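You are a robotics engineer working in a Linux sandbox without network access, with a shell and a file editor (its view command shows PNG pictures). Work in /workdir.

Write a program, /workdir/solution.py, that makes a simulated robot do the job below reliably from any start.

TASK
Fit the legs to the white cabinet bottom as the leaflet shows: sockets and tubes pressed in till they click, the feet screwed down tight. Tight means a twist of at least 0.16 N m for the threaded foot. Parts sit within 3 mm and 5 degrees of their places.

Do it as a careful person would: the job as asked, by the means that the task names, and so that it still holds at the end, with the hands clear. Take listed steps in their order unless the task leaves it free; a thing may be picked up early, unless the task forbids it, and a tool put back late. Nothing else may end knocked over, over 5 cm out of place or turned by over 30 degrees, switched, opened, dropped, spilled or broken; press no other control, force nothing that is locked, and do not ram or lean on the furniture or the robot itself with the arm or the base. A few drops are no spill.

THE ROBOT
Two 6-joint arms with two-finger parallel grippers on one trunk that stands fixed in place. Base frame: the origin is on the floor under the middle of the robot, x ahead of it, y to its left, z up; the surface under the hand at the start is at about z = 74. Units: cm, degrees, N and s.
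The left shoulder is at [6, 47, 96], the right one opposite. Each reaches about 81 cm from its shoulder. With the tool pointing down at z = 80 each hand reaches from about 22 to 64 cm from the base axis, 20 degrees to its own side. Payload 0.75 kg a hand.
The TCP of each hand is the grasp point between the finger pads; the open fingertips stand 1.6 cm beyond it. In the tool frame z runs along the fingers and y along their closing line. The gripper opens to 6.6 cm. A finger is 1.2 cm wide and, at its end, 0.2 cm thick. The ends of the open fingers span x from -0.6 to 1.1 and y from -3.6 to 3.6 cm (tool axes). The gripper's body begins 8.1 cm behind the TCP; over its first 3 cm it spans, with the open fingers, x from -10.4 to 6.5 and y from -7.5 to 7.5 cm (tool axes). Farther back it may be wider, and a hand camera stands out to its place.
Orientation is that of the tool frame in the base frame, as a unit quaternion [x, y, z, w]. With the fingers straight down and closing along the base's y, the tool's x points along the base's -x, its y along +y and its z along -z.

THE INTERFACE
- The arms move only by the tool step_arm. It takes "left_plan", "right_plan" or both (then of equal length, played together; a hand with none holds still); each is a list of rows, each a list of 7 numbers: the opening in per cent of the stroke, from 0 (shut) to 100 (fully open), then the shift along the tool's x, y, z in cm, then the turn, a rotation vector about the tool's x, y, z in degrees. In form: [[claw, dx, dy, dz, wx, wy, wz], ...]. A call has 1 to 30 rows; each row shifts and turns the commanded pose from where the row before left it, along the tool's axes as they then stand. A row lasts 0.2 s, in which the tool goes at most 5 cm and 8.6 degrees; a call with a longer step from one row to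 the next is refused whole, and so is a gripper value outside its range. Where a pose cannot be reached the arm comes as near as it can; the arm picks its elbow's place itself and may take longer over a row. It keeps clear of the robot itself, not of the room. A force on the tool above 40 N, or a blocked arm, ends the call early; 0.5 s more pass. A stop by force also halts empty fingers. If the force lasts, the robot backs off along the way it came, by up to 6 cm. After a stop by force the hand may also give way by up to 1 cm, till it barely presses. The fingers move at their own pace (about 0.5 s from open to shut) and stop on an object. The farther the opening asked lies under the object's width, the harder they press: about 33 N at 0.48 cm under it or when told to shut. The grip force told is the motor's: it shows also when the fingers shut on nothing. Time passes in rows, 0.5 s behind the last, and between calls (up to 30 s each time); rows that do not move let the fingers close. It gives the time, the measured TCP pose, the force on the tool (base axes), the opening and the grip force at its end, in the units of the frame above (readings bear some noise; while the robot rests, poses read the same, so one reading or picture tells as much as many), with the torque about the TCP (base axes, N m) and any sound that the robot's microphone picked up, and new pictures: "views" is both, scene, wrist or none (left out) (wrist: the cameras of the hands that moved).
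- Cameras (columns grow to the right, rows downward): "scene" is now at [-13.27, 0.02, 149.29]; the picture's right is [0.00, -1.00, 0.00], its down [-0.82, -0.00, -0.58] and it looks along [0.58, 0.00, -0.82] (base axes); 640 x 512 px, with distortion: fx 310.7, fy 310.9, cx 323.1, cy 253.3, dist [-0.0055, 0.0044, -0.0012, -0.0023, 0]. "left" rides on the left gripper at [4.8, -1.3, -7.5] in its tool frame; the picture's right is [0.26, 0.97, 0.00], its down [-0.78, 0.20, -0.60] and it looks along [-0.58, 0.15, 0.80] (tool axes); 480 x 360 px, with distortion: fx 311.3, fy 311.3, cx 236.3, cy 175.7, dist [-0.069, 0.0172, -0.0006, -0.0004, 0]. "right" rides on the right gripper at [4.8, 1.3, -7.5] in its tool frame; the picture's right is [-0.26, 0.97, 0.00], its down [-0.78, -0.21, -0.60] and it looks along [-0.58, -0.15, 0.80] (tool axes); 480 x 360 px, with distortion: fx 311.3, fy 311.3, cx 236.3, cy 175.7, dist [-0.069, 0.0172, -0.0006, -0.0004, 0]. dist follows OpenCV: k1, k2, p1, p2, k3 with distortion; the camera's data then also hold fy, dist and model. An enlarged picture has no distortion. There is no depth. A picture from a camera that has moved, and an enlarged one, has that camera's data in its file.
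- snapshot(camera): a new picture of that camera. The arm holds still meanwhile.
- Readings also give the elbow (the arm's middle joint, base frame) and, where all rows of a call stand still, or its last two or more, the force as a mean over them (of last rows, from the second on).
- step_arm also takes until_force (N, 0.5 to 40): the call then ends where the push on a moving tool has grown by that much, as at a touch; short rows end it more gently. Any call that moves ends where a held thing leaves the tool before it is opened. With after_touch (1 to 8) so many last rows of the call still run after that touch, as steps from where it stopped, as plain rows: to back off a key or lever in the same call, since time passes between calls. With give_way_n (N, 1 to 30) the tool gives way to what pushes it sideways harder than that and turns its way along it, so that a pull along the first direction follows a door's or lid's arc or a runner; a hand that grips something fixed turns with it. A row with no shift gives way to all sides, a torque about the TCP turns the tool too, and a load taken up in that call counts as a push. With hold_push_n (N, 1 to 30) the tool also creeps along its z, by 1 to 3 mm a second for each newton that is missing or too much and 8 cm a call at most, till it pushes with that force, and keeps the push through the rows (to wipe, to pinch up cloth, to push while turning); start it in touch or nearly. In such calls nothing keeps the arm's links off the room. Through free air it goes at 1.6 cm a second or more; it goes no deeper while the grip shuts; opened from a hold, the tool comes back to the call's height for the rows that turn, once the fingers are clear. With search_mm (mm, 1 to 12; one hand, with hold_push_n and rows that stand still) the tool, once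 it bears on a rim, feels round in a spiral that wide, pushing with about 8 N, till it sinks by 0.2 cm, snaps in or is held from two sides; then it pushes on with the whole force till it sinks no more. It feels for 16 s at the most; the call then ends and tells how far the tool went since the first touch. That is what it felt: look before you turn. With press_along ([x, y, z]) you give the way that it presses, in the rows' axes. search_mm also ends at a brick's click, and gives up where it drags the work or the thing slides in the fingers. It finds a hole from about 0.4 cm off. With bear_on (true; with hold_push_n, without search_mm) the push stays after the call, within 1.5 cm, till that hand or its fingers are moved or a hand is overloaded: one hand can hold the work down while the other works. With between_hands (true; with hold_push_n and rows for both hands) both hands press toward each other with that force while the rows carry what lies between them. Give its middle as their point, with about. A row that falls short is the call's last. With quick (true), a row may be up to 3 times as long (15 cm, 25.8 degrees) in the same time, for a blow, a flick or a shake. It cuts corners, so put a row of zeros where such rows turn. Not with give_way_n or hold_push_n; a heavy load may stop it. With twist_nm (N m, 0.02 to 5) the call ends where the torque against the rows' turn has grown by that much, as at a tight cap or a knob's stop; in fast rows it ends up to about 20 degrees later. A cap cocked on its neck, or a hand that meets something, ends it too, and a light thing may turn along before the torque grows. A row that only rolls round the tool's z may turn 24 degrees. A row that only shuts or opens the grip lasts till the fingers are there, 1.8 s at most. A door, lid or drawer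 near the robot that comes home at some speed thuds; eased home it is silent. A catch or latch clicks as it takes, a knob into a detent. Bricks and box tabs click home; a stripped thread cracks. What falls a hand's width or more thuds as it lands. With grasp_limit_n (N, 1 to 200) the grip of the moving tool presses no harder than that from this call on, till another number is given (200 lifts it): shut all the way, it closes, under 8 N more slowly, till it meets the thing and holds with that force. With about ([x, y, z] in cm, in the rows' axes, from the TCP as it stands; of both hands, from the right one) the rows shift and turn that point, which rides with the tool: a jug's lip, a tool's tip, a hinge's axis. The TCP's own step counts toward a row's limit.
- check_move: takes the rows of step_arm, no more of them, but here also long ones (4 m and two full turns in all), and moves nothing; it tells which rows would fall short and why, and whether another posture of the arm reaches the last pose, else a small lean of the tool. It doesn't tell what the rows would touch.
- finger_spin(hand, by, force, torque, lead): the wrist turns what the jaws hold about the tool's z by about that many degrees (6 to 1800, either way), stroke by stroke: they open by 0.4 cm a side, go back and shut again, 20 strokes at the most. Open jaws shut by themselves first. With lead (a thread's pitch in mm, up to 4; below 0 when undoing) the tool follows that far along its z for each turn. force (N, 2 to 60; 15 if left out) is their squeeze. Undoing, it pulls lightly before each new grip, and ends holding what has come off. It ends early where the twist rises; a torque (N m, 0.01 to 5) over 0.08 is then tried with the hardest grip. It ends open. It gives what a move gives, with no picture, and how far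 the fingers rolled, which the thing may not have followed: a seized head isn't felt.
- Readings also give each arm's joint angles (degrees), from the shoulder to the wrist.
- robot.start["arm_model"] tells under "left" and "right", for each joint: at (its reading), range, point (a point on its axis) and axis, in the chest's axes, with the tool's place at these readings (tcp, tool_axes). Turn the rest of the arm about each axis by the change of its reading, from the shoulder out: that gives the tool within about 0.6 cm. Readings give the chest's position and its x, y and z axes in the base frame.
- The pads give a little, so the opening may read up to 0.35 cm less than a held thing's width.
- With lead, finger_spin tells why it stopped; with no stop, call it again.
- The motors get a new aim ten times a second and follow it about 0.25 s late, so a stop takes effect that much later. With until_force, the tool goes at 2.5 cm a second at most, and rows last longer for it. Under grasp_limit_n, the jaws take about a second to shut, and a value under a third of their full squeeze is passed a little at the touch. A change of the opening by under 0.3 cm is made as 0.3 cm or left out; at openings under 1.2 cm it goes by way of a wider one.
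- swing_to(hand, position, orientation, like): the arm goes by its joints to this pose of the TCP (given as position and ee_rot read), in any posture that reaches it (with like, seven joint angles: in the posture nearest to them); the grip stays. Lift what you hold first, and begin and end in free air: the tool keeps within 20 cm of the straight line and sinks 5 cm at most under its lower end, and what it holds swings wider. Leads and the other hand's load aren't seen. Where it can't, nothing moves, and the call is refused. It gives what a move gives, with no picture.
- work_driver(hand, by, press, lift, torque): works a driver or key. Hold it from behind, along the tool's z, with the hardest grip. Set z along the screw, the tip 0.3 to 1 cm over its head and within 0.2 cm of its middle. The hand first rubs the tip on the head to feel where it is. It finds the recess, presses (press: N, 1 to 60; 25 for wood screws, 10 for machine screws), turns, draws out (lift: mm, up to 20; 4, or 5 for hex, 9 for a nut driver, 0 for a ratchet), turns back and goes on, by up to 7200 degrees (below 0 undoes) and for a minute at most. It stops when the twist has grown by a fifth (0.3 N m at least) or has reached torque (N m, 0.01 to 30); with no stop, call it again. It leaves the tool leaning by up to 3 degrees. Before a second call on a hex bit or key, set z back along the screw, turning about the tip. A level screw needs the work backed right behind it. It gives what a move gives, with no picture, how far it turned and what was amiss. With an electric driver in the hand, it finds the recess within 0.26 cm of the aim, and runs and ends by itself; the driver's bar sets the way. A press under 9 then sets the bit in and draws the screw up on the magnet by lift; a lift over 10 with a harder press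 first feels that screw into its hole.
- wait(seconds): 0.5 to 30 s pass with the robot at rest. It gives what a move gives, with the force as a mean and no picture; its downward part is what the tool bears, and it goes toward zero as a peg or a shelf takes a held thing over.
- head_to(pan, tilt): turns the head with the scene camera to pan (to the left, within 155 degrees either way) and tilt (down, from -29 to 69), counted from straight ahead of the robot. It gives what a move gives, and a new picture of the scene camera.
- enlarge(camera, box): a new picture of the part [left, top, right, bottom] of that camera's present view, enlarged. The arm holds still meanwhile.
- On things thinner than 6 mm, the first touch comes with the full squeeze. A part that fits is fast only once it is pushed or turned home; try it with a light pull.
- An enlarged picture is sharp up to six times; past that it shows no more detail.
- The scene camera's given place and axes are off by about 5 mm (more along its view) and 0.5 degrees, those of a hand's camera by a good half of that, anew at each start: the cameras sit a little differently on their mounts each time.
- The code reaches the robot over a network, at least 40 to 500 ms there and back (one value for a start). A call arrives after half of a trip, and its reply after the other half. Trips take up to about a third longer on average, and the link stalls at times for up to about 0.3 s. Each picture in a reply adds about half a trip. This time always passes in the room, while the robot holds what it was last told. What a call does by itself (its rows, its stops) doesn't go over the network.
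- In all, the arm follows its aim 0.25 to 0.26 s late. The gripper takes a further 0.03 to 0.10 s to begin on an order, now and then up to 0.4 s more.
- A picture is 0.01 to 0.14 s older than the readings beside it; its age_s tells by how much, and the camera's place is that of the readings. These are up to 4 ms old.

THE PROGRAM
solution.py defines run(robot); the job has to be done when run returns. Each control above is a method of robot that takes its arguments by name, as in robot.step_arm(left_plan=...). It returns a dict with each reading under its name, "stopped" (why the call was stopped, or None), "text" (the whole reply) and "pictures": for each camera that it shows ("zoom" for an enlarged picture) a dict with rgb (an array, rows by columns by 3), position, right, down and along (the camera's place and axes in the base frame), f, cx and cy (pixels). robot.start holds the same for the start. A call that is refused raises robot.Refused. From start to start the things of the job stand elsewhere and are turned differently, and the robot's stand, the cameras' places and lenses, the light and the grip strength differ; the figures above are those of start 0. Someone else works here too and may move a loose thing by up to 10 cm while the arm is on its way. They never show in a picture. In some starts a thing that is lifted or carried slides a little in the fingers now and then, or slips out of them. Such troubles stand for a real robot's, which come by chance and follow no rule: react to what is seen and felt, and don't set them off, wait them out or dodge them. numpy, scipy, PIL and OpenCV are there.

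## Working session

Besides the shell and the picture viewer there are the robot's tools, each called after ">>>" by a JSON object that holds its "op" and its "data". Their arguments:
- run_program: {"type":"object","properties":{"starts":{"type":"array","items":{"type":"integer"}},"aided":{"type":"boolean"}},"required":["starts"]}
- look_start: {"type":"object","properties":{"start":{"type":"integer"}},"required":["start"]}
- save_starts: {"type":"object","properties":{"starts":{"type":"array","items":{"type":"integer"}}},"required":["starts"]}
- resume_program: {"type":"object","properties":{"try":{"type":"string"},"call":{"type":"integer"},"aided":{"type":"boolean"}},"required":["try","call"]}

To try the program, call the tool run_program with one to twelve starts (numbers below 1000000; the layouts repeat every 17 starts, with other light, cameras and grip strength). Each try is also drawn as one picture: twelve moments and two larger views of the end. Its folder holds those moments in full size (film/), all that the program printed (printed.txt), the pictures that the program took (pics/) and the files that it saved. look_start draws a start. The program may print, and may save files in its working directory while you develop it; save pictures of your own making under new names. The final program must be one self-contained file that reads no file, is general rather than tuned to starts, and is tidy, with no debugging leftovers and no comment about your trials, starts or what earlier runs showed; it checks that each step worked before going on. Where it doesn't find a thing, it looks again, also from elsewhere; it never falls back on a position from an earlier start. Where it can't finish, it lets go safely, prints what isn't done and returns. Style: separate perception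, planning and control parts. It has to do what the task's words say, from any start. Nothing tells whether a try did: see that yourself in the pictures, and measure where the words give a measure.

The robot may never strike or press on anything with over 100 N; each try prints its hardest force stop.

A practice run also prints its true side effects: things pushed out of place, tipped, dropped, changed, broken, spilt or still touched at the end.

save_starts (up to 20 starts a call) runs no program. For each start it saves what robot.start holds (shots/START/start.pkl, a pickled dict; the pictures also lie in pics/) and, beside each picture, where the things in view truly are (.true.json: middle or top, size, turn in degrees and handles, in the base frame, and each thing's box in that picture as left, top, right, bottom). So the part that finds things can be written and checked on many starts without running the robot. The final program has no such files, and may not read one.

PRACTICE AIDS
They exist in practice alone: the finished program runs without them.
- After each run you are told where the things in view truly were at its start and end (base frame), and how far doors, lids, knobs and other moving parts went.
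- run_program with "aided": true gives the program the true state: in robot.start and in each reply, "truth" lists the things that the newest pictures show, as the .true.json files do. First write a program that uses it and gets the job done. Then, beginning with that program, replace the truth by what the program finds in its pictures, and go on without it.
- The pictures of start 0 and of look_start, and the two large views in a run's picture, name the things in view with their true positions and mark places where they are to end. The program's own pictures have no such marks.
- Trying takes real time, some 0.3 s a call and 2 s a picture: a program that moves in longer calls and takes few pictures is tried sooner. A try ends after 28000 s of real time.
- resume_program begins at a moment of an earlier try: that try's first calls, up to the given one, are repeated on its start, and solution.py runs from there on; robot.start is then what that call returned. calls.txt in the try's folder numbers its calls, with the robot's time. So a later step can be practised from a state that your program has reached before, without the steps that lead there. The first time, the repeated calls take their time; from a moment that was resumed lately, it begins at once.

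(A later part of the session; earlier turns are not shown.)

```bash
cd /workdir && cat src/50_arm* src/70_job*
```

```text
# ======================================================================================
# Control: one arm
# ======================================================================================

STIFFNESS = np.array([43, 265, 227, 10, 37, 10.4])      # of the joints, N m a radian


class Setback(Exception):
    """A step did not work, and the table has to be looked at again."""


def lag(q, way):
    """How far the motors' aim stands from joints that have come to rest moving that way (-1 to 1)."""
    a = np.radians(q)
    upper, fore = np.sin(a[1] + 0.196), np.sin(a[1] + a[2])
    hand = fore * np.cos(a[4]) + np.cos(a[1] + a[2]) * np.sin(a[4]) * np.cos(a[3])
    rising = np.array([0.16, -0.43 * upper, 0.11, 0.23, 0.23 - 0.22 * hand, 0.28])
    falling = np.array([-0.17, -0.27 - 1.54 * upper - 1.33 * fore - 0.29 * hand, -0.82, -0.18,
                        -0.25 - 0.13 * hand, -0.21])
    return (rising + falling) / 2 + way * (rising - falling) / 2


class Arm:
    """One arm. `q` is what its joints read, `aim` is what its motors have been told, and `load` is the part
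    that it holds, in the tool's frame."""

    def __init__(self, robot, name):
        self.robot, self.name = robot, name
        start = robot.start
        self.kin = Kinematics(start["arm_model"][name], np.array(start["chest position"]))
        self.opening, self.load, self.clicked = STROKE, None, False
        self.adrift = True      # whether the aim is known only roughly
        self.note(start)
        self.cal = Calibration(self.kin, inverse(self.told) @ Picture.of(start["pictures"][name]).camera)
        self.aim = self.q + lag(self.q, 0)

    def note(self, reply):
        def read(key):
            return np.array(reply[f"{self.name}_{key}"], float)

        self.told = pose(Rotation.from_quat(read("ee_rot")).as_matrix(), read("position"))
        self.force, self.torque, self.gap = read("force"), read("wrist_torque"), float(read("finger_gap"))
        coarse = read("joint angles")[[0, 1, 3, 4, 5, 6]]
        slopes = self.kin.jacobian(coarse) * np.r_[[np.pi / 180] * 3, [1] * 3][:, None]
        weights = 1 / np.r_[[0.01] * 3, [0.04] * 3]
        self.q = coarse + np.linalg.lstsq(np.vstack([slopes * weights[:, None], np.eye(6) / 0.03]),
                                          np.r_[offset(self.kin.tool(coarse), self.told) * weights, np.zeros(6)],
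                                          rcond=None)[0]
        self.clicked |= any(word in str(reply.get("heard")) for word in ("snap", "click"))
        if reply.get("heard") or reply.get("stopped"): say("   !", reply.get("heard"), reply.get("stopped"))  #DEV
        return reply

    @property
    def tool(self):
        return self.cal.tool(self.q)

    @property
    def carried(self):
        return part(self.load.kind, self.tool @ self.load.pose)

    def grips(self, kind):
        return abs(self.gap - kind.width) < 0.6

    def send(self, aims, opening=None, **options):
        """Plays these aims, one a row; tells why the call was stopped, if it was."""
        self.opening = self.opening if opening is None else opening
        claw = float(np.clip(100 * self.opening / STROKE, 0, 100))
        aims = self.divided(aims)
        for k in range(0, len(aims), 30):
            poses = self.kin.tool(np.vstack([self.aim, aims[k:k + 30]]))
            rows = [[claw, *step[:3, 3].tolist(), *rotvec_of(step).tolist()] for step in inverse(poses[:-1]) @ poses[1:]]
            self.reply = self.note(self.robot.step_arm(**{f"{self.name}_plan": rows}, **options))
            if self.reply["stopped"]:
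                self.aim, self.adrift = self.q.copy(), True
                return self.reply["stopped"]
            if any(key.startswith(f"{self.name} hand out of reach") for key in self.reply):
                self.aim, self.adrift = self.q + lag(self.q, 0), True
                return "it cannot take that pose"
            self.aim = aims[k:k + 30][-1]
        return None

    def divided(self, aims):
        """The aims with more of them wherever a step is too long for one row."""
        aims = np.vstack([self.aim, aims])
        poses = self.kin.tool(aims)
        steps = inverse(poses[:-1]) @ poses[1:]
        parts = (np.maximum(length(steps[:, :3, 3]) / 4.5, length(rotvec_of(steps)) / 8.0)).astype(int) + 1
        return np.vstack([np.linspace(a, b, n + 1)[1:] for a, b, n in zip(aims, aims[1:], parts)])

    def look(self):
        self.send([self.aim], views="wrist")
        picture = Picture.of(self.reply["pictures"][self.name])
        picture.camera = self.cal.camera(self.q)
        return picture

    def anchor(self):
        """In free air: gives the motors their aim outright, where a stop has left it uncertain."""
        aim = self.q + lag(self.q, 0)
        T = self.kin.tool(aim)
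        self.note(self.robot.swing_to(hand=self.name, position=T[:3, 3].tolist(),
                                      orientation=Rotation.from_matrix(T[:3, :3]).as_quat().tolist(),
                                      like=np.insert(aim, 2, 0).tolist()))
        self.aim, self.adrift = aim, False

    def follow(self, path, opening=None, pace=1.0, **options):
        """Goes through these joint postures, leading each joint by what its friction needs."""
        path = np.vstack([self.q, path])
        poses = self.kin.tool(path)
        steps = inverse(poses[:-1]) @ poses[1:]
        cost = np.max([length(steps[:, :3, 3]) / 2.5, length(rotvec_of(steps)) / 6.0,
                       np.abs(np.diff(path, axis=0)).max(1) / 10.0], axis=0) / pace
        along = np.r_[0, np.cumsum(cost + 1e-6)]
        marks = np.linspace(0, along[-1], int(along[-1]) + 2)
        path = np.array([np.interp(marks, along, joint) for joint in path.T]).T
        middle = lag(self.q, 0)
        way = ((self.aim - self.q - middle) / (lag(self.q, 1) - middle)).clip(-1, 1)
        aims = []
        for before, q in zip(path, path[1:]):
            way = (way + (q - before) / 0.15).clip(-1, 1)
            if not aims:
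                taut = self.q + lag(self.q, way)
                aims += list(np.linspace(self.aim, taut, int(np.abs(taut - self.aim).max() / 1.3) + 1)[1:])
            aims.append(q + lag(q, way))
        return self.send(aims, opening, **options)

    def line(self, T, **options):
        """Moves the tool straight to this pose, or as far toward it as the arm goes."""
        d = offset(self.tool, T)
        n = int(max(length(d[:3]) / 0.5, length(d[3:]) / 4)) + 1
        path = [self.q]
        for k in range(1, n + 1):
            q = self.cal.joints(nudge(self.tool, d * k / n))
            if not (np.abs(q - path[-1]).max() < 20 and np.all((q > self.kin.low) & (q < self.kin.high))):
                break
            path.append(q)
        return self.follow(path[1:] or path, **options)

    def grip(self, opening, **options):
        return self.send([self.aim] * 3, opening, **options)

    def lead(self, point, push, twist=0.0):
        """How far beyond the joints the aim must lie for the tool to push down at this point and twist clockwise."""
        slopes = self.kin.jacobian(self.q + self.cal.x[:6], apply(inverse(self.cal.foot()), point))
        return -np.degrees((slopes[2] * push / 100 + slopes[5] * twist) / STIFFNESS)

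    def slack(self, motion):
        """The aim at which the arm, where it stands, is just about to begin this motion of the tool."""
        way = (self.cal.joints(nudge(self.tool, np.array(motion, float))) - self.q) / 0.15
        return self.q + lag(self.q, np.nan_to_num(way).clip(-1, 1))
# ======================================================================================
# Control: the job
# ======================================================================================


class Job:
    ROUNDS = 30         # at most, for each kind of part

    def __init__(self, robot):
        self.robot = robot
        self.arms = [Arm(robot, name) for name in ("left", "right")]
        self.eyes = Eyes(robot)
        self.world = self.planner = self.fitter = None

    def attempt(self, step, *arguments):
        """Whether the step went through without a setback."""
        try:
            step(*arguments)
        except (Setback, self.robot.Refused) as why:
            print(why)
            setback()  #DEV
            return False
        return True

    # ---- getting ready

    def prepare(self):
        """Finds the things and calibrates the arms; False if that does not work."""
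        for arm in self.arms:
            arm.follow([PARKED], pace=1.3)
            arm.anchor()
        self.world = self.eyes.first_look()
        if self.world is None:
            return False
        self.planner = Planner(self.world, self.arms)
        self.fitter = Fitter(self.eyes, self.planner)
        return all(any(self.attempt(self.calibrate, arm) for _ in range(4)) for arm in self.arms)

    def calibrate(self, arm):
        before = self.world.slabs
        arm.cal.forget()
        for q in self.planner.viewpoints(arm, 9):
            self.fitter.travel(arm, q)
            self.eyes.calibrate(arm)
        self.fitter.park(arm)
        self.eyes.survey()
        say(arm.name, "cal", arm.cal.x)  #DEV
        if any(length(a.middle - b.middle) > 0.3 for a, b in zip(before, self.world.slabs)):
            raise Setback(f"things were moved while the {arm.name} hand looked round")
        if len(arm.cal.views) < 6:
            raise Setback(f"the {arm.name} hand saw too little")

    # ---- bringing parts

    def search(self, kind):
        """Looks for a part that the scene camera does not show: in the open sites, then all over the table."""
        world = self.world
        for site in world.open_sites(kind):
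            pick = self.planner.top_hold(kind, site)
            if np.isfinite(pick.cost) and self.fitter.inspect(pick.arm, backed(pick.tool), STROKE, site, kind) is not None:
                world.pending = site
                return
        self.eyes.doubted.clear()
        for arm in self.arms:
            self.clear_hands()
            for q in self.planner.patrol(arm):
                self.fitter.travel(arm, q, STROKE)
                self.eyes.scan(arm)
                if world.loose(kind):
                    self.clear_hands()
                    return self.bring(kind)
        raise Setback(f"no loose {kind.name} is seen")

    def next_site(self, kind):
        """The far sites come first, so that no leg stands in the way; but the very first and last are near ones."""
        world, sites = self.world, self.world.open_sites(kind)
        if kind is SOCKET and len(sites) == len(SITES):
            return min(sites, key=lambda site: self.planner.route(world.loose(kind), site).pick.cost
                       + self.planner.reach(world.panel.pose, site).min() / 5)
        if kind is FOOT and len(sites) > 1:
            sites.remove(min(sites, key=lambda site: self.planner.reach(world.home, site).min()))
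        return max(sites, key=lambda site: self.planner.reach(world.panel.pose, site).min())

    def bring(self, kind):
        """Takes one part one step nearer to its place."""
        world, fitter = self.world, self.fitter
        site = self.next_site(kind)
        in_the_way = [p for p in world.parts if length((p.middle - world.seat(site, kind)[:3, 3])[:2]) < 5.5]
        if in_the_way and in_the_way[0].kind is not kind:
            route = self.planner.route(in_the_way[:1])
        else:
            route = self.planner.route(in_the_way[:1] or world.loose(kind), site)
        pick = route.pick
        say(f"{kind.name} at {pick.thing.middle} tilt {pick.thing.tilt:.0f} to {site} by {pick.arm.name} cost {pick.cost:.1f}")  #DEV
        if not np.isfinite(pick.cost):
            raise Setback(f"no {kind.name} can be brought to its place")
        arm = fitter.pick_up(route)
        place = self.planner.best_place(arm, arm.load.kind, arm.load.pose, route.targets)
        if place.target and place.target.site:
            place = fitter.sight_site(arm, place.target)
        if not np.isfinite(place.cost):
            raise Setback(f"the {kind.name} cannot be put in as it is held")
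        say(f"   place {place.target.site or place.pose[:3, 3]} cost {place.cost:.1f}")  #DEV
        if place.target.site is None:
            return fitter.put_down(arm, place)
        for hand in self.arms:
            hand.clicked = False
        fitter.insert(arm, place)
        world.pending, arm.load = site, None
        slanted = lean(arm.tool) > max(25, lean(self.planner.top_hold(kind, site).tool) + 10)
        if kind is FOOT or (slanted and not arm.clicked):
            fitter.let_go(arm, place.opening)
            self.fasten()
        else:
            self.press_home(arm, place.opening)

    # ---- making them fast

    def note_fast(self):
        world = self.world
        kind = world.next_kind(world.pending)
        world.legs[world.pending].append(kind)
        world.pending = None
        print(f"{kind.name} {len(SITES) - world.missing(kind)} is fast")

    def press_home(self, arm, opening, seated=False):
        """Presses the pending part in. One that is seen to be seated and stands a full push needs no new click."""
        world, site = self.world, self.world.pending
        kind, tool = world.next_kind(site), arm.tool
        hardest = self.fitter.press(arm, site)
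        if not (arm.clicked or (seated and hardest > 32)):
            self.planner.failed.append(tool)
            self.fitter.let_go(arm, opening)
            raise Setback(f"the {kind.name} did not click")
        self.note_fast()
        if kind is SOCKET and world.missing(kind) == len(SITES) - 1:
            self.fitter.slide_panel(arm, site, self.planner.working_place(arm, arm.tool))
        self.fitter.let_go(arm, opening)
        picture = arm.look(); self.eyes.panel(arm, picture, site), self.eyes.height(arm, picture, site, kind)  #DEV

    def fasten(self):
        """Makes the pending part fast."""
        world, site = self.world, self.world.pending
        kind = world.next_kind(site)
        if kind is FOOT:
            if self.fitter.screw(site):
                return self.note_fast()
        else:
            pick = self.fitter.take_hold(site, kind)
            if pick:
                height = pick.thing.pose[2, 3] - world.seat(site, kind)[2, 3]
                return self.press_home(pick.arm, pick.opening, seated=height < 0.1)
        world.pending = None
        raise Setback(f"the {kind.name} is not in its place")

    def put_panel_back(self):
        """Pushes the panel, by the tube that has no foot yet, to where it lay."""
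        site = self.world.open_sites(FOOT)[0]
        pick = self.fitter.take_hold(site, TUBE)
        if pick is None:
            raise Setback("the tube is not where it was seen")
        self.fitter.slide_panel(pick.arm, site, self.planner.home_place(pick.arm, pick.arm.tool))
        self.fitter.let_go(pick.arm, pick.opening)

    # ---- the whole

    def clear_hand(self, arm):
        """Sets down what the hand holds, and takes it away from the table."""
        if arm.load:
            kind = arm.load.kind
            stages = self.planner.stages(kind, [], False) + self.planner.stages(kind, [], True)
            place = self.planner.best_place(arm, kind, arm.load.pose, stages)
            if place.target:
                self.fitter.put_down(arm, place)
        if arm.opening == 0 and arm.gap > 1:
            self.fitter.let_go(arm, min(arm.gap + 1.5, STROKE))
        self.fitter.park(arm)

    def clear_hands(self):
        for arm in self.arms:
            any(self.attempt(self.clear_hand, arm) for _ in range(3))

    def do(self, kind):
        """Fits all the parts of one kind; False if that did not work."""
        world, pushes, searches = self.world, 0, 0
        for _ in range(self.ROUNDS):
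            astray = length(world.panel.middle - world.home[:3, 3]) > 3
            if world.pending:
                self.attempt(self.fasten)
            elif not world.missing(kind) or searches > 4:
                break
            elif kind is FOOT and world.missing(kind) == 1 and astray and pushes < 3:
                pushes += 1
                self.attempt(self.put_panel_back)
            elif world.loose(kind):
                self.attempt(self.bring, kind)
            else:
                searches += 1
                self.attempt(self.search, kind)
            self.clear_hands()
            self.eyes.survey()
        return not world.missing(kind)


def run(robot):
    job = Job(robot)
    if not job.prepare():
        print("not done: no part is fitted, since the cabinet bottom could not be made out")
    elif all(job.do(kind) for kind in KINDS):
        print("all four legs are fitted")
    else:
        for kind in KINDS:
            print(f"not done: {job.world.missing(kind)} of the {len(SITES)} {kind.name} parts")
```

```bash
cd /workdir && cat src/60_moves*
```

```text
# ======================================================================================
# Control: the steps of the work
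# ======================================================================================

PARKED = np.array([-25.0, -16.0, 110.0, 0.0, 86.0, 0.0])
DOWN = (0, 0, -0.5, 0, 0, 0)
THREAD = 0.4            # cm a turn
TIGHT = 0.3             # N m

# Where a part is tried till it goes in, from its place as it is seen: how far, and which way.
TRIES = [(0, 0), (0, 0), (0.15, 0), (0.15, 120), (0.15, 240), (0, 0), (0.15, 60), (0.15, 180), (0.15, 300),
         (0.3, 30), (0.3, 150), (0.3, 270)]


def up(T, height):
    return shift(0, 0, height) @ T


class Fitter:
    """Picks parts up, puts them down, and makes them fast."""

    def __init__(self, eyes, planner):
        self.eyes, self.planner, self.world = eyes, planner, planner.world

    # ---- getting about

    def check(self, arm, stopped):
        if arm.load and not arm.grips(arm.load.kind):
            kind, arm.load = arm.load.kind, None
            raise Setback(f"the {kind.name} slipped out of the {arm.name} hand")
        if stopped:
            raise Setback(f"the {arm.name} arm was stopped: {stopped}")

    def travel(self, arm, goal, opening=None):
        """Goes through free air to this posture."""
        if not np.isfinite(goal).all():
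            raise Setback(f"a pose is out of the {arm.name} arm's reach")
        balls = hand_balls(STROKE)
        if arm.load:
            corners = arm.load.corners[::2]
            balls = np.vstack([hand_balls(arm.load.kind.width), np.c_[corners, np.zeros(len(corners))]])
        if arm.adrift:
            arm.line(up(arm.tool, 3), pace=0.4)
            arm.anchor()
        for k, leg in enumerate(self.planner.way(arm, goal, balls)):
            self.check(arm, arm.follow(leg, opening if k else None, pace=1.0 if arm.load else 1.2))
        if opening not in (None, arm.opening):
            arm.grip(opening)

    def move(self, arm, tool, pace=0.5):
        self.check(arm, arm.line(tool, pace=pace))

    def retreat(self, arm, tool, pace=0.5):
        """Moves away from the work, and more slowly if the joints' friction sets off a stop."""
        self.check(arm, arm.line(tool, pace=pace) and arm.line(tool, pace=0.15))

    def park(self, arm):
        if arm.adrift or np.abs(arm.q - PARKED).max() > 4:
            self.travel(arm, PARKED)
            arm.anchor()

    def let_go(self, arm, opening):
        """Opens the hand, a little at first so that the part comes to rest, and draws it back."""
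        arm.load = None
        arm.grip(min(arm.gap + 0.6, STROKE), grasp_limit_n=200)
        arm.grip(max(opening, arm.opening))
        self.retreat(arm, backed(arm.tool))

    # ---- picking up

    def roll(self, pick):
        """Rolls a lying tube aside between the fingertips."""
        arm, tool = pick.arm, self.planner.straddle(pick.arm, pick.thing)
        if tool is None:
            self.planner.failed.append(pick.tool)
            raise Setback("the tube cannot be reached")
        self.travel(arm, arm.cal.joints(up(tool, 3)), CAGE)
        self.move(arm, up(tool, 1))
        self.move(arm, tool, 0.2)
        say("   straddle", offset(tool, arm.tool))  #DEV
        self.move(arm, shift(pick.roll + 0.3 * unit(pick.roll)) @ tool, 0.1)
        say("   rolled", offset(tool, arm.tool), "wanted", pick.roll)  #DEV
        self.retreat(arm, up(arm.tool, 3))
        rolled = pick.thing.moved(np.r_[pick.roll, 0, 0, 0])
        self.world.parts[self.world.parts.index(pick.thing)] = rolled
        return rolled

    def close_on(self, pick):
        """From just over a part: comes down round it and shuts the hand."""
        arm = pick.arm
        stopped = arm.line(backed(pick.tool, 3.5), opening=pick.opening, pace=0.6) or arm.line(pick.tool, pace=0.3)
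        if not stopped and length(offset(pick.tool, arm.tool)[:3]) > 0.3:
            stopped = arm.line(shift(offset(arm.tool, pick.tool)[:3].clip(-0.3, 0.3)) @ pick.tool, pace=0.3)
        say("   at grasp", offset(pick.tool, arm.tool), "F", arm.force)  #DEV
        arrived = not stopped and (inverse(arm.tool) @ pick.tool)[2, 3] < 0.5
        if not arrived or arm.grip(0, grasp_limit_n=200) or not arm.grips(pick.thing.kind):
            self.planner.failed.append(pick.tool)
            arm.grip(pick.opening)
            self.retreat(arm, backed(arm.tool))
            raise Setback(f"the {arm.name} hand did not get hold of the {pick.thing.kind.name}")

    def pick_up(self, route):
        pick, arm = route.pick, route.pick.arm
        onward, rolls = {arm: route.onward[arm]}, 0
        for _ in range(5):
            self.travel(arm, arm.cal.joints(backed(pick.tool)), pick.opening)
            seen = self.eyes.part(arm, pick.thing)
            if seen is None or seen.kind is not pick.thing.kind:
                raise Setback(f"the {pick.thing.kind.name} is not where it was seen")
            before, pick = pick, self.planner.best_pick([seen], onward, near=pick.tool)
            say(f"   pick cost {pick.cost:.1f} lean {lean(pick.tool):.0f} roll {pick.roll} opening {pick.opening:.1f}")  #DEV
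            if not np.isfinite(pick.cost):
                break
            if pick.roll.any() and rolls < 2:
                pick, rolls = replace(pick, thing=self.roll(pick), roll=np.zeros(3)), rolls + 1
            elif length(offset(before.tool, pick.tool)[:3]) < 2.5 and turning(before.tool, pick.tool) < 22:
                pick = replace(pick, roll=np.zeros(3))
                self.close_on(pick)
                arm.load = part(seen.kind, inverse(pick.grasp))
                self.world.parts.remove(seen)
                self.retreat(arm, up(arm.tool, LIFT))
                self.eyes.load(arm, arm.look())
                return arm
        self.planner.failed.append(route.pick.tool)
        raise Setback(f"no grasp was found for the {pick.thing.kind.name}")

    # ---- putting down

    def put_down(self, arm, place):
        """Sets the part down for a new grasp."""
        kind = arm.load.kind
        self.travel(arm, arm.cal.joints(up(place.pose @ inverse(arm.load.pose), LIFT)))
        self.eyes.load(arm, arm.look())
        tool = aligned(place.pose, arm.carried) @ inverse(arm.load.pose)
        self.move(arm, up(tool, 1.2))
        self.move(arm, up(tool, -0.25), 0.2)
        say("   put", offset(tool, arm.tool), "F", arm.force)  #DEV
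        self.world.parts.append(part(kind, place.pose))
        self.let_go(arm, place.opening)

    # ---- putting in

    def sight_site(self, arm, target):
        """Brings the part near its site, so that the camera sees both; tells how it can be put in there."""
        kind, site = arm.load.kind, target.site
        for _ in range(3):
            place = self.planner.best_place(arm, kind, arm.load.pose, [self.planner.site_target(kind, site)])
            if not np.isfinite(place.cost):
                break
            tool = up(place.pose @ inverse(arm.load.pose), kind.entry + 2.5)
            self.travel(arm, arm.cal.joints(self.planner.beside(arm, tool)))
            picture = arm.look()
            if self.eyes.load(arm, picture) and self.eyes.panel(arm, picture, site):
                return self.planner.best_place(arm, kind, arm.load.pose, [self.planner.site_target(kind, site)])
            self.travel(arm, self.planner.aside(arm))
            self.eyes.survey(parts=False)
        raise Setback(f"the {kind.name}'s place was not found")

    def close_in(self, arm, tool, height, bias):
        """Lets the load down in short steps till it hangs at this height over where it is with this tool pose;
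        tells by how much the aim has to be off for that."""
        def miss():
            return ((arm.tool - tool) @ arm.load.pose)[:3, 3]

        for _ in range(9):
            over = miss()[2] - height
            if over < 0.16:
                break
            wanted = height + over * (0.55 if length(miss()[:2]) < 0.1 or over > 0.6 else 0.75) - 0.05
            self.move(arm, shift(bias) @ up(tool, wanted), 0.15)
            bias = bias - 0.6 * (miss() - wanted * UP).clip(-0.25, 0.25)
            say("     down", miss(), "bias", bias)  #DEV
        return bias

    def insert(self, arm, place):
        """Feels the part into its place, where it then lies loose."""
        kind, site, bias = arm.load.kind, place.target.site, np.zeros(3)
        depth = kind.entry - kind.play

        def miss():
            return arm.carried.pose[:3, 3] - self.world.seat(site, kind)[:3, 3]

        self.travel(arm, arm.cal.joints(up(place.pose @ inverse(arm.load.pose), kind.entry + 1.5)))
        self.world.handled = site
        for distance, way in TRIES:
            picture = arm.look()
            self.eyes.load(arm, picture)
            if not self.eyes.panel(arm, picture, site, lately=True):
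                raise Setback("the panel is not where it was seen")
            tool = aligned(self.world.seat(site, kind), arm.carried) @ inverse(arm.load.pose)
            tool = shift(distance * turn("z", way)[:3, 0]) @ tool
            bias = self.close_in(arm, tool, kind.entry, bias * (1, 1, 0))
            say("   near", miss())  #DEV
            self.move(arm, shift(bias) @ up(tool, kind.entry - min(0.65, depth + 0.25)), 0.12)
            say("   probe", miss(), "F", arm.force)  #DEV
            if miss()[2] < kind.entry - min(0.28, 0.6 * depth):
                if miss()[2] > kind.play + 0.15:
                    self.move(arm, up(arm.tool, kind.play - miss()[2] - 0.1), 0.2)
                say("   in", miss(), "F", arm.force)  #DEV
                return
            self.retreat(arm, up(arm.tool, kind.entry + 1.1 - miss()[2]), 0.3)
            if arm.adrift:
                arm.anchor()
        raise Setback(f"the {kind.name} did not go in")

    def press(self, arm, site):
        """Presses the held part straight down, harder and harder, till it clicks; tells the greatest force."""
        point, rest, hardest = apply(self.world.panel.pose, (*site, 0)), arm.slack(DOWN), 0.0
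        for push in (6, 12, 17, 21, 25, 28, 31, 34, 37, 41, 46, 52):
            stopped = arm.clicked or arm.send([rest + arm.lead(point, push)] * 2)
            hardest = max(hardest, arm.force[2])
            say(f"   press {push}", arm.tool[:3, 3] - point, "F", arm.force)  #DEV
            if stopped or arm.clicked:
                break
        arm.send([arm.slack((0,) * 6) + arm.lead(point, 3)] * 2)
        return hardest

    def inspect(self, arm, goal, opening, site, kind):
        """Brings one hand over a site, and tells how high over its seat the part there stands; None if it does not."""
        for other in self.planner.arms:
            if other is not arm:
                self.park(other)
        self.travel(arm, arm.cal.joints(goal), opening)
        picture = arm.look()
        if not self.eyes.panel(arm, picture, site):
            raise Setback("the panel is not where it was seen")
        return self.eyes.height(arm, picture, site, kind)

    def take_hold(self, site, kind):
        """Grips the part that stands at this site, from as straight above as may be; None if it does not stand there."""
        pick = self.planner.top_hold(kind, site)
        if not np.isfinite(pick.cost):
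            raise Setback(f"the {kind.name} cannot be reached")
        height = self.inspect(pick.arm, backed(pick.tool), pick.opening, site, kind)
        if height is None:
            return None
        pick = replace(pick, thing=part(kind, up(self.world.seat(site, kind), np.clip(height, 0, kind.entry))))
        self.close_on(pick)
        self.world.handled = site
        return pick

    def slide_panel(self, arm, site, goal):
        """Slides the panel, which the hand holds by a leg, to this pose."""
        grip, aim = inverse(self.world.panel.pose) @ arm.tool, goal
        self.world.handled = site
        for _ in range(4):
            stopped = arm.line(aim @ grip, pace=0.35)
            miss = level(offset(arm.tool @ inverse(grip), goal)[[0, 1, 5]])
            say("   slide", offset(goal @ grip, arm.tool), "F", arm.force)  #DEV
            if stopped or length(miss[:2]) < 0.9:
                break
            aim = nudge(aim, miss.clip(-2, 2))
        arm.send([arm.slack((0,) * 6)] * 2)
        self.world.panel = self.world.panel.moved(level(offset(self.world.panel.pose,
                                                               arm.tool @ inverse(grip))[[0, 1, 5]]))

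    # ---- screwing

    def twist(self, arm):
        return float(arm.torque[2])

    def tighten(self, arm, axis):
        """Leans into the thread with a firm grip; True once the foot stands against that twist."""
        arm.send([arm.slack((0,) * 6)] * 3, 0, grasp_limit_n=200)
        for _ in range(6):
            before = arm.tool
            arm.send([arm.slack((0, 0, 0, 0, 0, -2)) + arm.lead(axis, 2, TIGHT + 0.15)] * 3)
            gone = -offset(before, arm.tool)[5]
            say(f"   tighten gone {gone:.2f} torque {arm.torque}")  #DEV
            if gone < 0.8 and self.twist(arm) > TIGHT:
                break
        held = gone < 0.8 and self.twist(arm) > TIGHT
        arm.send([arm.slack((0,) * 6)] * 2)
        return held

    def stroke(self, arm, tools):
        """Turns the foot through these tool poses with a grip that slips before anything is forced;
        tells how many degrees it went, and whether it met resistance."""
        start, path = arm.tool, arm.cal.joints(tools)
        arm.send([arm.aim] * 6, 0, grasp_limit_n=9)
        if not arm.grips(FOOT):
            raise Setback("the foot is not in its tube")
        for k in range(0, len(path) - 1, 20):
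            stopped = arm.follow(path[k + 1:k + 21], twist_nm=0.2)
            say(f"   turn {k} miss {offset(tools[min(k + 20, len(path) - 1)], arm.tool)} torque {arm.torque} F {arm.force}")  #DEV
            if stopped or self.twist(arm) > 0.2:
                return 5 * (k + np.argmin(turning(arm.tool, tools[k:k + 21]))), True
        return 5 * (len(path) - 1), False

    def screw(self, site):
        """Screws down the foot that lies in the tube at this site; False if it does not lie there."""
        arm, sweep = self.planner.strokes(self.world.seat(site, FOOT))
        if arm is None:
            raise Setback("the foot cannot be reached")
        height = self.inspect(arm, backed(up(self.world.seat(site, FOOT), FOOT.play) @ sweep[0], 3), STROKE, site, FOOT)
        if height is None:
            return False
        self.world.handled = site
        height, turned = float(np.clip(height, 0, FOOT.play)), 0
        while turned < 2000:
            feed = (height - THREAD * 5 * np.arange(len(sweep)) / 360).clip(min=0)
            tools = np.array([up(self.world.seat(site, FOOT), z) for z in feed]) @ sweep
            self.move(arm, tools[0], 0.3)
            gone, met = self.stroke(arm, tools)
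            height, turned = feed[gone // 5], turned + max(gone, 40)
            say(f"   stroke {gone} total {turned}")  #DEV
            if met and self.tighten(arm, self.world.seat(site, FOOT)[:3, 3]):
                self.let_go(arm, STROKE)
                picture = arm.look(); self.eyes.panel(arm, picture, site), self.eyes.height(arm, picture, site, FOOT)  #DEV
                return True
            arm.grip(STROKE)
            back = np.array([up(tool, height - z + 0.5) for tool, z in zip(tools, feed)])[gone // 5::-1]
            self.check(arm, arm.follow(arm.cal.joints(back), pace=1.3))
            if arm.adrift:
                arm.anchor()
            self.eyes.panel(arm, arm.look(), site, lately=True)
        self.let_go(arm, STROKE)
        raise Setback("the foot does not get tight")
```

```bash
cd /workdir && cat src/40_plan*
```

```text
# ======================================================================================
# Planning
# ======================================================================================

AZIMUTHS = np.arange(0, 360, 15)
PITCHES = np.array([0] + [sign * pitch for pitch in (10, 20, 30, 45, 60, 75, 90, 105, 120, 135) for sign in (-1, 1)])
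BACK_OFF = 5.5          # from a grasp, along the fingers
LIFT = 3.5
CAGE = 3.3              # the opening with which the fingertips roll a lying tube
STAGE_COST = 7.0
ROLL_COST = 3.0


def pinch(height, azimuth, pitch):
    """The tool's pose, in a part's frame, when it holds the part at this height on its axis."""
    return shift(0, 0, height) @ turn("z", azimuth) @ turn("y", 180 - np.asarray(pitch)) @ shift(-PINCH)


def backed(tool, distance=BACK_OFF):
    return tool @ shift(0, 0, -distance)


def lean(tool):
    return angle(tool[..., :3, 2], -UP)


def aligned(T, thing):
    """The pose T, turned about its axis as the part is now, so far as the part's shape allows."""
    M = inverse(T) @ thing.pose
    about = np.degrees(np.arctan2(M[1, 0] - M[0, 1], M[0, 0] + M[1, 1]))
    return T @ turn("z", about if thing.kind.round else 180 * round(about / 180))


def openings(kind):
    return min(kind.width + 1.8, STROKE), kind.width + 0.8


def excess(x, limit, scale):
    return (np.maximum(x - limit, 0) / scale) ** 2


def crowding(gap):
    return np.where(gap > -0.35, excess(-gap, -0.55, 0.24), np.inf)


def strain(arm, tools):
    """How ill each of these tool poses suits the arm; infinite where it is out of reach."""
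    q = arm.cal.joints(tools)
    bend = q[..., 2] - arm.kin.crook
    inside = np.all((q > arm.kin.low + 5) & (q < arm.kin.high - (5, 1.5, 5, 8, 4, 5)), -1)
    cost = excess(-bend, -38, 15) + excess(-q[..., 4], -38, 13) + excess(np.abs(q[..., 3]), 20, 55)
    gap = room(tools, np.vstack([BODY, (0, 0, 0, 4)]), ROBOT, -np.inf, within=1.5)
    cost = cost + excess(np.abs(q[..., 5]), 150, 20) + excess(-gap, -1.5, 1.0)
    return np.where(inside & (bend > 14) & (q[..., 4] > 14) & (gap > 0), cost, np.inf)


@cache
def grasps(kind):
    """The ways to pinch a kind of part, by height, pitch and azimuth, and how poor each is."""
    tools = np.array([pinch(height, AZIMUTHS, PITCHES[:, None]) for height in kind.holds])
    others = [Thing(Shape(kind.shape.solids[1:]), np.eye(4))]
    gap = np.minimum(room(tools, hand_balls(kind.width), others, -np.inf) + 0.3,
                     room(tools, BODY, [part(kind, np.eye(4))], -np.inf))
    shallow = 1.2 * np.arange(len(kind.holds))[:, None, None]
    return tools, np.where(gap > 0.3, crowding(gap), np.inf) + shallow + (PITCHES[:, None] / 55) ** 2


@dataclass(eq=False)
class Target:
    """A pose in which to leave a part, the turns about its axis that do as well, and the cost of what remains."""
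    pose: np.ndarray
    turns: np.ndarray
    site: tuple = None
    remainder: float = 0.0


@dataclass
class Pick:
    """A grasp of a part, which may first have to be rolled aside."""
    cost: float
    arm: object
    thing: Thing
    roll: np.ndarray
    grasp: np.ndarray
    opening: float

    @property
    def tool(self):
        return shift(self.roll) @ self.thing.pose @ self.grasp


@dataclass
class Place:
    cost: float
    target: Target
    pose: np.ndarray
    opening: float


@dataclass
class Route:
    """The first pick of a part, where it may be left, and for each arm and grasp the cost of going on."""
    pick: Pick
    targets: list
    onward: dict


class Planner:
    """Chooses hands, grasps, places and ways."""

    def __init__(self, world, arms):
        self.world, self.arms = world, arms
        self.failed = []        # tool poses at which a grasp did not work

    # ---- grasping and placing

    def handling(self, tools, kind, things, lift=LIFT, wanted=True):
        """For each arm, the cost of having the hand at each of these poses round a part; and the best opening."""
        costs = {arm: np.full(tools.shape[:-2], np.inf) for arm in self.arms}
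        some = wanted & (lean(tools) < 85)
        for arm, cost in costs.items():
            T = tools[some]
            cost[some] = strain(arm, T) + 0.2 * (strain(arm, backed(T)) + strain(arm, shift(0, 0, lift) @ T))
        some = np.isfinite(np.min(list(costs.values()), axis=0))
        crowd, opening = np.full((2,) + some.shape, np.inf), np.array(openings(kind))
        for k in (0, 1):
            way = np.array([backed(tools[some], d) for d in (0, 2, BACK_OFF)])
            crowd[k][some] = crowding(room(way, hand_balls(opening[k]), things, within=0.6).min(0)) + 1.5 * k
            some &= crowd[0] > 1.5
        grazing = angle(tools[..., :3, :3] @ (-0.55, 0, 0.83), -UP)
        common = crowd.min(0) + (lean(tools) / 45) ** 2 + excess(grazing, 45, 22)
        return {arm: cost + common for arm, cost in costs.items()}, opening[crowd.argmin(0)]

    def leaving(self, tools, kind, target, things, wanted=True):
        """The same, for leaving a part at a target."""
        if target.site is None:
            return self.handling(tools, kind, things, LIFT, wanted)
        costs, opening = self.handling(tools, kind, things, LIFT + kind.entry, wanted & (lean(tools) < kind.slant))
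        return {arm: cost + 8 * (lean(tools) / kind.slant) ** 2 for arm, cost in costs.items()}, opening

    def distrust(self, tools):
        """The cost of being like a grasp that did not work."""
        return sum(8 * np.exp(-(length(tools[..., :3, 3] - tool[:3, 3]) / 3) ** 2 - (turning(tool, tools) / 25) ** 2)
                   for tool in self.failed)

    def eased(self, thing, things):
        """How far to roll a lying tube from what flanks it, so that the fingers get round it."""
        if thing.kind is not TUBE or abs(thing.tilt - 90) > 10:
            return np.zeros(3)
        steps = np.arange(-2, 2.1, 0.25)
        rolls = steps[:, None] * unit(np.cross(thing.pose[:3, 2], UP))
        axis = apply(thing.pose, np.linspace(0.3, 7.7, 8)[:, None] * UP) + rolls[:, None]
        gaps = np.min([t.distance(axis) for t in things] + [self.world.table.inside(axis) - 2], axis=(0, 2))
        return rolls[np.argmax(gaps.clip(max=3.2) - 0.1 * np.abs(steps))]

    def best_pick(self, parts, onward, near=None):
        """The cheapest grasp of one of these parts; with `near`, one that is little turned from that tool pose."""
        picks = []
        for thing in parts:
            grips, own = grasps(thing.kind)
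            things = self.world.things(thing)
            eased = self.eased(thing, things)
            for roll in [0 * eased] + [eased] * bool(eased.any()):
                tools = shift(roll) @ thing.pose @ grips
                wanted = np.isfinite(own + np.min(list(onward.values()), axis=0))
                costs, opening = self.handling(tools, thing.kind, things, wanted=wanted)
                extra = own + self.distrust(tools) + ROLL_COST * roll.any()
                extra = extra + (0 if near is None else turning(near, tools) / 25)
                for arm in onward:
                    cost = costs[arm] + extra + onward[arm]
                    k = np.unravel_index(np.argmin(cost), cost.shape)
                    picks.append(Pick(cost[k], arm, thing, roll, grips[k], opening[k]))
        return min(picks, key=lambda pick: pick.cost)

    def straddle(self, arm, tube):
        """The tool's pose with its fingertips on the shoulders of a lying tube."""
        tools = shift(tube.middle) @ turn("z", heading(tube.pose[:3, 2]) + np.array([[0], [180]]))
        tools = (tools @ turn("y", np.arange(130, 231, 10)) @ shift(-PINCH)).reshape(-1, 4, 4)
        tools[:, 2, 3] += tube.middle[2] + 0.85 - apply(tools, hand_balls(CAGE)[:, :3])[..., 2].min(1)
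        gaps = room(shift(0, 0, 0.4) @ tools, hand_balls(CAGE), self.world.things(tube))
        cost = strain(arm, tools) + crowding(gaps) + (lean(tools) / 30) ** 2 + turning(arm.tool, tools) / 90
        return tools[np.argmin(cost)] if np.isfinite(cost.min()) else None

    def spots(self, parts, count):
        """Free level places, on the table or the panel, on which to set one of these parts down."""
        world = self.world
        grid = np.array([(x, y, TABLE) for x in np.arange(24, 62, 2.0) for y in np.arange(-44, 45, 2.0)])
        grid[world.panel.covers(grid, -4), 2] += PANEL_THICKNESS
        others = [t for t in world.things(*parts[:len(parts) == 1]) if t is not world.panel]
        gap = np.min([t.distance(grid + UP) for t in others] + [world.table.inside(grid) - 2]
                     + [length(grid - apply(world.panel.pose, (*site, 0))) - 2.5 for site in SITES]
                     + [np.where(grid[:, 2] > TABLE, 9, world.panel.distance(grid + UP))], axis=0)
        reach = np.array([length((grid - arm.kin.shoulder)[:, :2]) for arm in self.arms])
        cost = np.where(gap > 4.5, excess(reach.max(0), 50, 8) + excess(-gap, -8, 2.5), np.inf)
        found = []
        while len(found) < count and np.isfinite(cost.min()):
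            found.append(grid[np.argmin(cost)])
            cost = cost + 30 * np.exp(-(length(grid - found[-1]) / 8) ** 2)
            cost[np.all(grid == found[-1], 1)] = np.inf
        return found

    def stages(self, kind, parts, lying):
        """Targets at which to set a part down for a new grasp."""
        attitudes = [turn("z", yaw) @ turn("x", kind.lying) for yaw in range(0, 360, 30)] if lying else [np.eye(4)]
        turns = AZIMUTHS if kind.round or not lying else np.array([0, 180])
        found = []
        for spot in self.spots(parts, 4 if lying else 8):
            for attitude in attitudes:
                T = kind.at(spot, attitude).pose
                found.append(Target(shift(0, 0, spot[2] - part(kind, T).corners[:, 2].min()) @ T, turns))
        return found

    def site_target(self, kind, site):
        return Target(self.world.seat(site, kind), AZIMUTHS if kind.round else np.array([0, 180]), site)

    def route(self, parts, site=None):
        """How to begin to bring one of these parts to this site, or else out of the way."""
        kind, things = parts[0].kind, self.world.things(*parts)
        grips, own = grasps(kind)
        onward, targets = {arm: np.full(own.shape, np.inf) for arm in self.arms}, []
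        for stops in range(3):
            fresh = self.stages(kind, parts, lying=stops == 2) if stops else [self.site_target(kind, site)][:bool(site)]
            before = dict(onward)
            for target in fresh:
                costs = self.leaving(target.pose @ grips, kind, target, things, np.isfinite(own))[0]
                if stops and site:
                    target.remainder = STAGE_COST + min((costs[arm] + own + before[arm]).min() for arm in self.arms)
                for arm, cost in costs.items():
                    turned = np.min([np.roll(cost, -int(a) // 15, -1) for a in target.turns], axis=0)
                    onward[arm] = np.minimum(onward[arm], turned + target.remainder)
            targets += [target for target in fresh if np.isfinite(target.remainder)]
            pick = self.best_pick(parts, onward)
            if pick.cost < (stops + 1) * (STAGE_COST + 3):
                break
        return Route(pick, targets, onward)

    def best_place(self, arm, kind, held, targets):
        """Where the arm is to leave the part that lies so in its hand."""
        places = [Place(np.inf, None, None, STROKE)]
        for target in targets:
            poses = target.pose @ turn("z", target.turns)
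            tools = poses @ inverse(held)
            costs, opening = self.leaving(tools, kind, target, self.world.things())
            cost = costs[arm] + target.remainder + np.nan_to_num(np.abs(arm.cal.joints(tools) - arm.q)[:, 5]) / 400
            k = np.argmin(cost)
            places.append(Place(cost[k], target, poses[k], opening[k]))
        return min(places, key=lambda place: place.cost)

    def top_hold(self, kind, site):
        """The most upright grasp of the part that stands at this site."""
        thing, (grips, own) = part(kind, self.world.seat(site, kind)), grasps(kind)
        others = [t for t in self.world.things() if t.kind is not kind or length(t.middle - thing.middle) > 2]
        tools = thing.pose @ grips
        costs, opening = self.leaving(tools, kind, self.site_target(kind, site), others)
        costs = {arm: cost + own + self.distrust(tools) for arm, cost in costs.items()}
        arm = min(self.arms, key=lambda arm: costs[arm].min())
        k = np.unravel_index(np.argmin(costs[arm]), own.shape)
        return Pick(costs[arm][k], arm, thing, np.zeros(3), grips[k], opening[k])

    def strokes(self, foot):
        """The arm and the longest clockwise sweep of tool poses, in the foot's frame, for screwing it down."""
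        azimuths, best = np.arange(720, 0, -5), (-np.inf, None, None)
        things = self.world.things()
        for arm, pitch in itertools.product(self.arms, (0, -8, 8, -16, 16, -25, 25, -35, 35)):
            tools = pinch(FOOT.holds[0], azimuths, pitch)
            poses = foot @ tools
            cost = strain(arm, poses) + 0.1 * strain(arm, shift(0, 0, 2) @ poses)
            cost += crowding(room(poses, hand_balls(STROKE), things))
            good = np.isfinite(cost) & (np.abs(np.diff(arm.cal.joints(poses), axis=0, prepend=np.nan)).max(1) < 25)
            for first, last in np.flatnonzero(np.diff(np.r_[0, good, 0])).reshape(-1, 2):
                merit = min(5 * (last - first), 300) / 25 - abs(pitch) / 4 - np.median(cost[first:last])
                if last - first > 8 and merit > best[0]:
                    spare = max(last - first - 61, 0) // 2
                    best = (merit, arm, tools[first + spare:last - spare])
        return best[1:]

    # ---- ways through the air

    @staticmethod
    def raised(arm, q, height):
        """Postures that take the tool up to this height, drawing it in where the arm is too short."""
        T = arm.cal.tool(q)
        path = [q]
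        for rise in np.arange(1.5, height - T[2, 3] + 1.5, 1.5):
            wrist = T[:3, 3] - arm.kin.hand * T[:3, 2] + rise * UP - arm.kin.shoulder
            span = max(length(wrist - rise * UP), 57.0)
            inward = max(length(wrist[:2]) - np.sqrt(span ** 2 - wrist[2] ** 2), 0)
            step = arm.cal.joints(shift(*(-inward * unit(wrist[:2])), rise) @ T)
            if not (np.abs(step - path[-1]).max() < 25 and 10 < step[4] < arm.kin.high[4] - 2):
                step = path[-1] - (0, 1.8, 0, 0, 0, 0)
            path.append(step)
        return path

    def way(self, arm, goal, balls):
        """The lowest way to this posture on which the hand and its load keep clear: up, across and down."""
        things, best = self.world.things() + ROBOT, (-np.inf, None)
        for height in (0, 84, 87, 90, 93, 96, 100, 105, 110):
            up, down = self.raised(arm, arm.q, height), self.raised(arm, goal, height)[::-1]
            across = np.linspace(up[-1], down[0], int(np.abs(up[-1] - down[0]).max() / 2) + 2)
            tools = arm.cal.tool(np.vstack([up, across, down]))
            gaps = room(tools, balls, things)
            travel = np.r_[0, np.cumsum(length(np.diff(apply(tools, balls[::9, :3]), axis=0)).max(1))]
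            wanted = np.minimum(gaps[0] + 0.2 * travel, gaps[-1] + 0.2 * (travel[-1] - travel)).clip(max=2.6)
            margin = (gaps - wanted).min()
            if margin > best[0]:
                best = (margin, [leg[1:] for leg in (up, across, down) if len(leg) > 1])
            if margin > -0.3:
                break
        return best[1]

    def beside(self, arm, tool):
        """The tool pose drawn back from where the camera looks, so that the load does not hide what is under it."""
        balls = np.vstack([hand_balls(arm.gap), np.c_[arm.load.corners, np.zeros(len(arm.load.corners))]])
        away = unit((tool @ arm.cal.mount() - tool @ arm.load.pose)[:3, 3] * (1, 1, 0))
        for distance in (3.0, 2.0, 1.0):
            shifted = shift(-distance * away) @ tool
            if strain(arm, shifted) < strain(arm, tool) + 4 and room(shifted, balls, self.world.things()) > 1.2:
                return shifted
        return tool

    def aside(self, arm):
        """A posture over the table in which the arm does not hide the panel from the scene camera."""
        spot = np.array([38.0, np.sign(arm.kin.shoulder[1]) * 38, 97.0])
        return np.r_[arm.cal.joints(shift(spot) @ turn("y", 180))[:5], arm.q[5]]

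    def outlooks(self, arm, point, height):
        """Tool poses at this height from which the hand's camera looks at the point, the most upright first."""
        found = []
        for (about_x, about_y), yaw in itertools.product(
                ((0, 0), (0, -8), (0, 18), (22, 12), (-22, 12), (0, 36)), range(0, 360, 30)):
            tool = shift(0, 0, height) @ turn("z", yaw) @ turn("y", 180 + about_y) @ turn("x", about_x)
            eye, ray = (tool @ arm.cal.mount())[:3, [3, 2]].T
            tool = shift(point - eye + ray * (eye[2] - point[2]) / ray[2]) @ tool
            if strain(arm, tool) < 2.5 and room(tool, hand_balls(STROKE), self.world.things(), within=7) > 6:
                found.append(tool)
        return found

    def patrol(self, arm):
        """Postures in which the hand's camera looks, as steeply as may be, over this arm's side of the table."""
        side, postures = np.sign(arm.kin.shoulder[1]), []
        for x, y in ((38, 5), (60, 5), (60, 28), (60, 50), (38, 50), (38, 28)):
            tools = self.outlooks(arm, np.array([x, side * y, TABLE]), 98)
            if tools:
                postures.append(arm.cal.joints(min(tools, key=lambda T: lean(T @ arm.cal.mount()) + 5 * strain(arm, T))))
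        return postures

    def viewpoints(self, arm, count):
        """Postures, as unlike as may be, in which the hand's camera looks at the panel or the nearer board."""
        world = self.world
        slabs = [world.panel] + sorted(world.boards, key=lambda b: length(b.middle - arm.kin.shoulder))[:1]
        postures = arm.cal.joints(np.array([tool for s in slabs for tool in self.outlooks(arm, s.middle, 95)]))
        chosen = [postures[0]]
        while len(chosen) < count:
            apart = length((postures[:, None] - chosen) / (20, 25, 35, 20, 25, 90)).min(1)
            chosen.append(postures[np.argmax(apart)])
        return chosen[:1] + sorted(chosen[1:], key=lambda q: q[5] * np.sign(-chosen[0][5]))

    # ---- the panel's place

    def reach(self, panel, site):
        point = apply(panel, (*site, 0))
        return np.array([length((point - arm.kin.shoulder)[..., :2]) for arm in self.arms])

    def can_slide(self, arm, tool, d):
        """Whether the hand, which holds the panel with this tool pose, can slide it by x, y and a turn."""
        world = self.world
        rim = np.array([a + t * np.subtract(b, a) for a, b in outline(14, 12, -0.6) for t in np.arange(0, 1, 0.04)])
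        way = np.array([world.panel.moved(t * level(d)).pose for t in np.linspace(0, 1, 12)])
        tools = way @ inverse(world.panel.pose) @ tool
        others = world.boards + world.leaflet + [p for p in world.parts if not world.panel.covers(p.middle)]
        for thing in others:
            gaps = room(way, np.c_[rim, np.zeros(len(rim))], [thing], -np.inf)
            if gaps.min() < min(gaps[0], 1.0) - 0.25 or gaps[-1] < min(gaps[0], 2.5 if thing.kind else 1.0) - 0.25:
                return False
        return np.isfinite(strain(arm, tools)).all() and room(tools[1:], hand_balls(STROKE), others).min() > 0.5

    def working_place(self, arm, tool):
        """Where to draw the panel so that all its sites are in easy reach."""
        world, options = self.world, []
        for d in itertools.product(np.arange(0, -17, -1.0), np.arange(-9, 10, 1.5), (0, -8, 8)):
            end = world.panel.moved(level(d)).pose
            reaches = np.array([self.reach(end, site) for site in SITES])
            sites = apply(end, [(*site, 0) for site in SITES])
            if world.table.inside(sites).min() > 3 and sites[:, 0].min() > 25:
                options.append((excess(reaches.min(1), 51, 3).sum() + 0.3 * excess(reaches.max(1), 55, 6).sum()
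                                + excess(-sites[:, 0], -31, 3).sum() + 0.04 * length(np.array(d[:2]))
                                + 0.06 * abs(d[2]), d))
        d = next((d for _, d in sorted(options) if self.can_slide(arm, tool, d)), np.zeros(3))
        return world.panel.moved(level(d)).pose

    def home_place(self, arm, tool):
        """The nearest to its first place that the panel can be pushed."""
        back = offset(self.world.panel.pose, self.world.home)[[0, 1, 5]]
        misses = itertools.product(np.arange(-3, 1.1, 0.5), np.arange(-3, 3.1, 0.5), (0, -5, 5, -10, 10))
        misses = sorted(misses, key=lambda m: np.hypot(m[0] + 1, m[1]) + 0.15 * abs(m[2]))
        d = next((back + m for m in misses if self.can_slide(arm, tool, back + m)), np.zeros(3))
        return self.world.panel.moved(level(d)).pose
```

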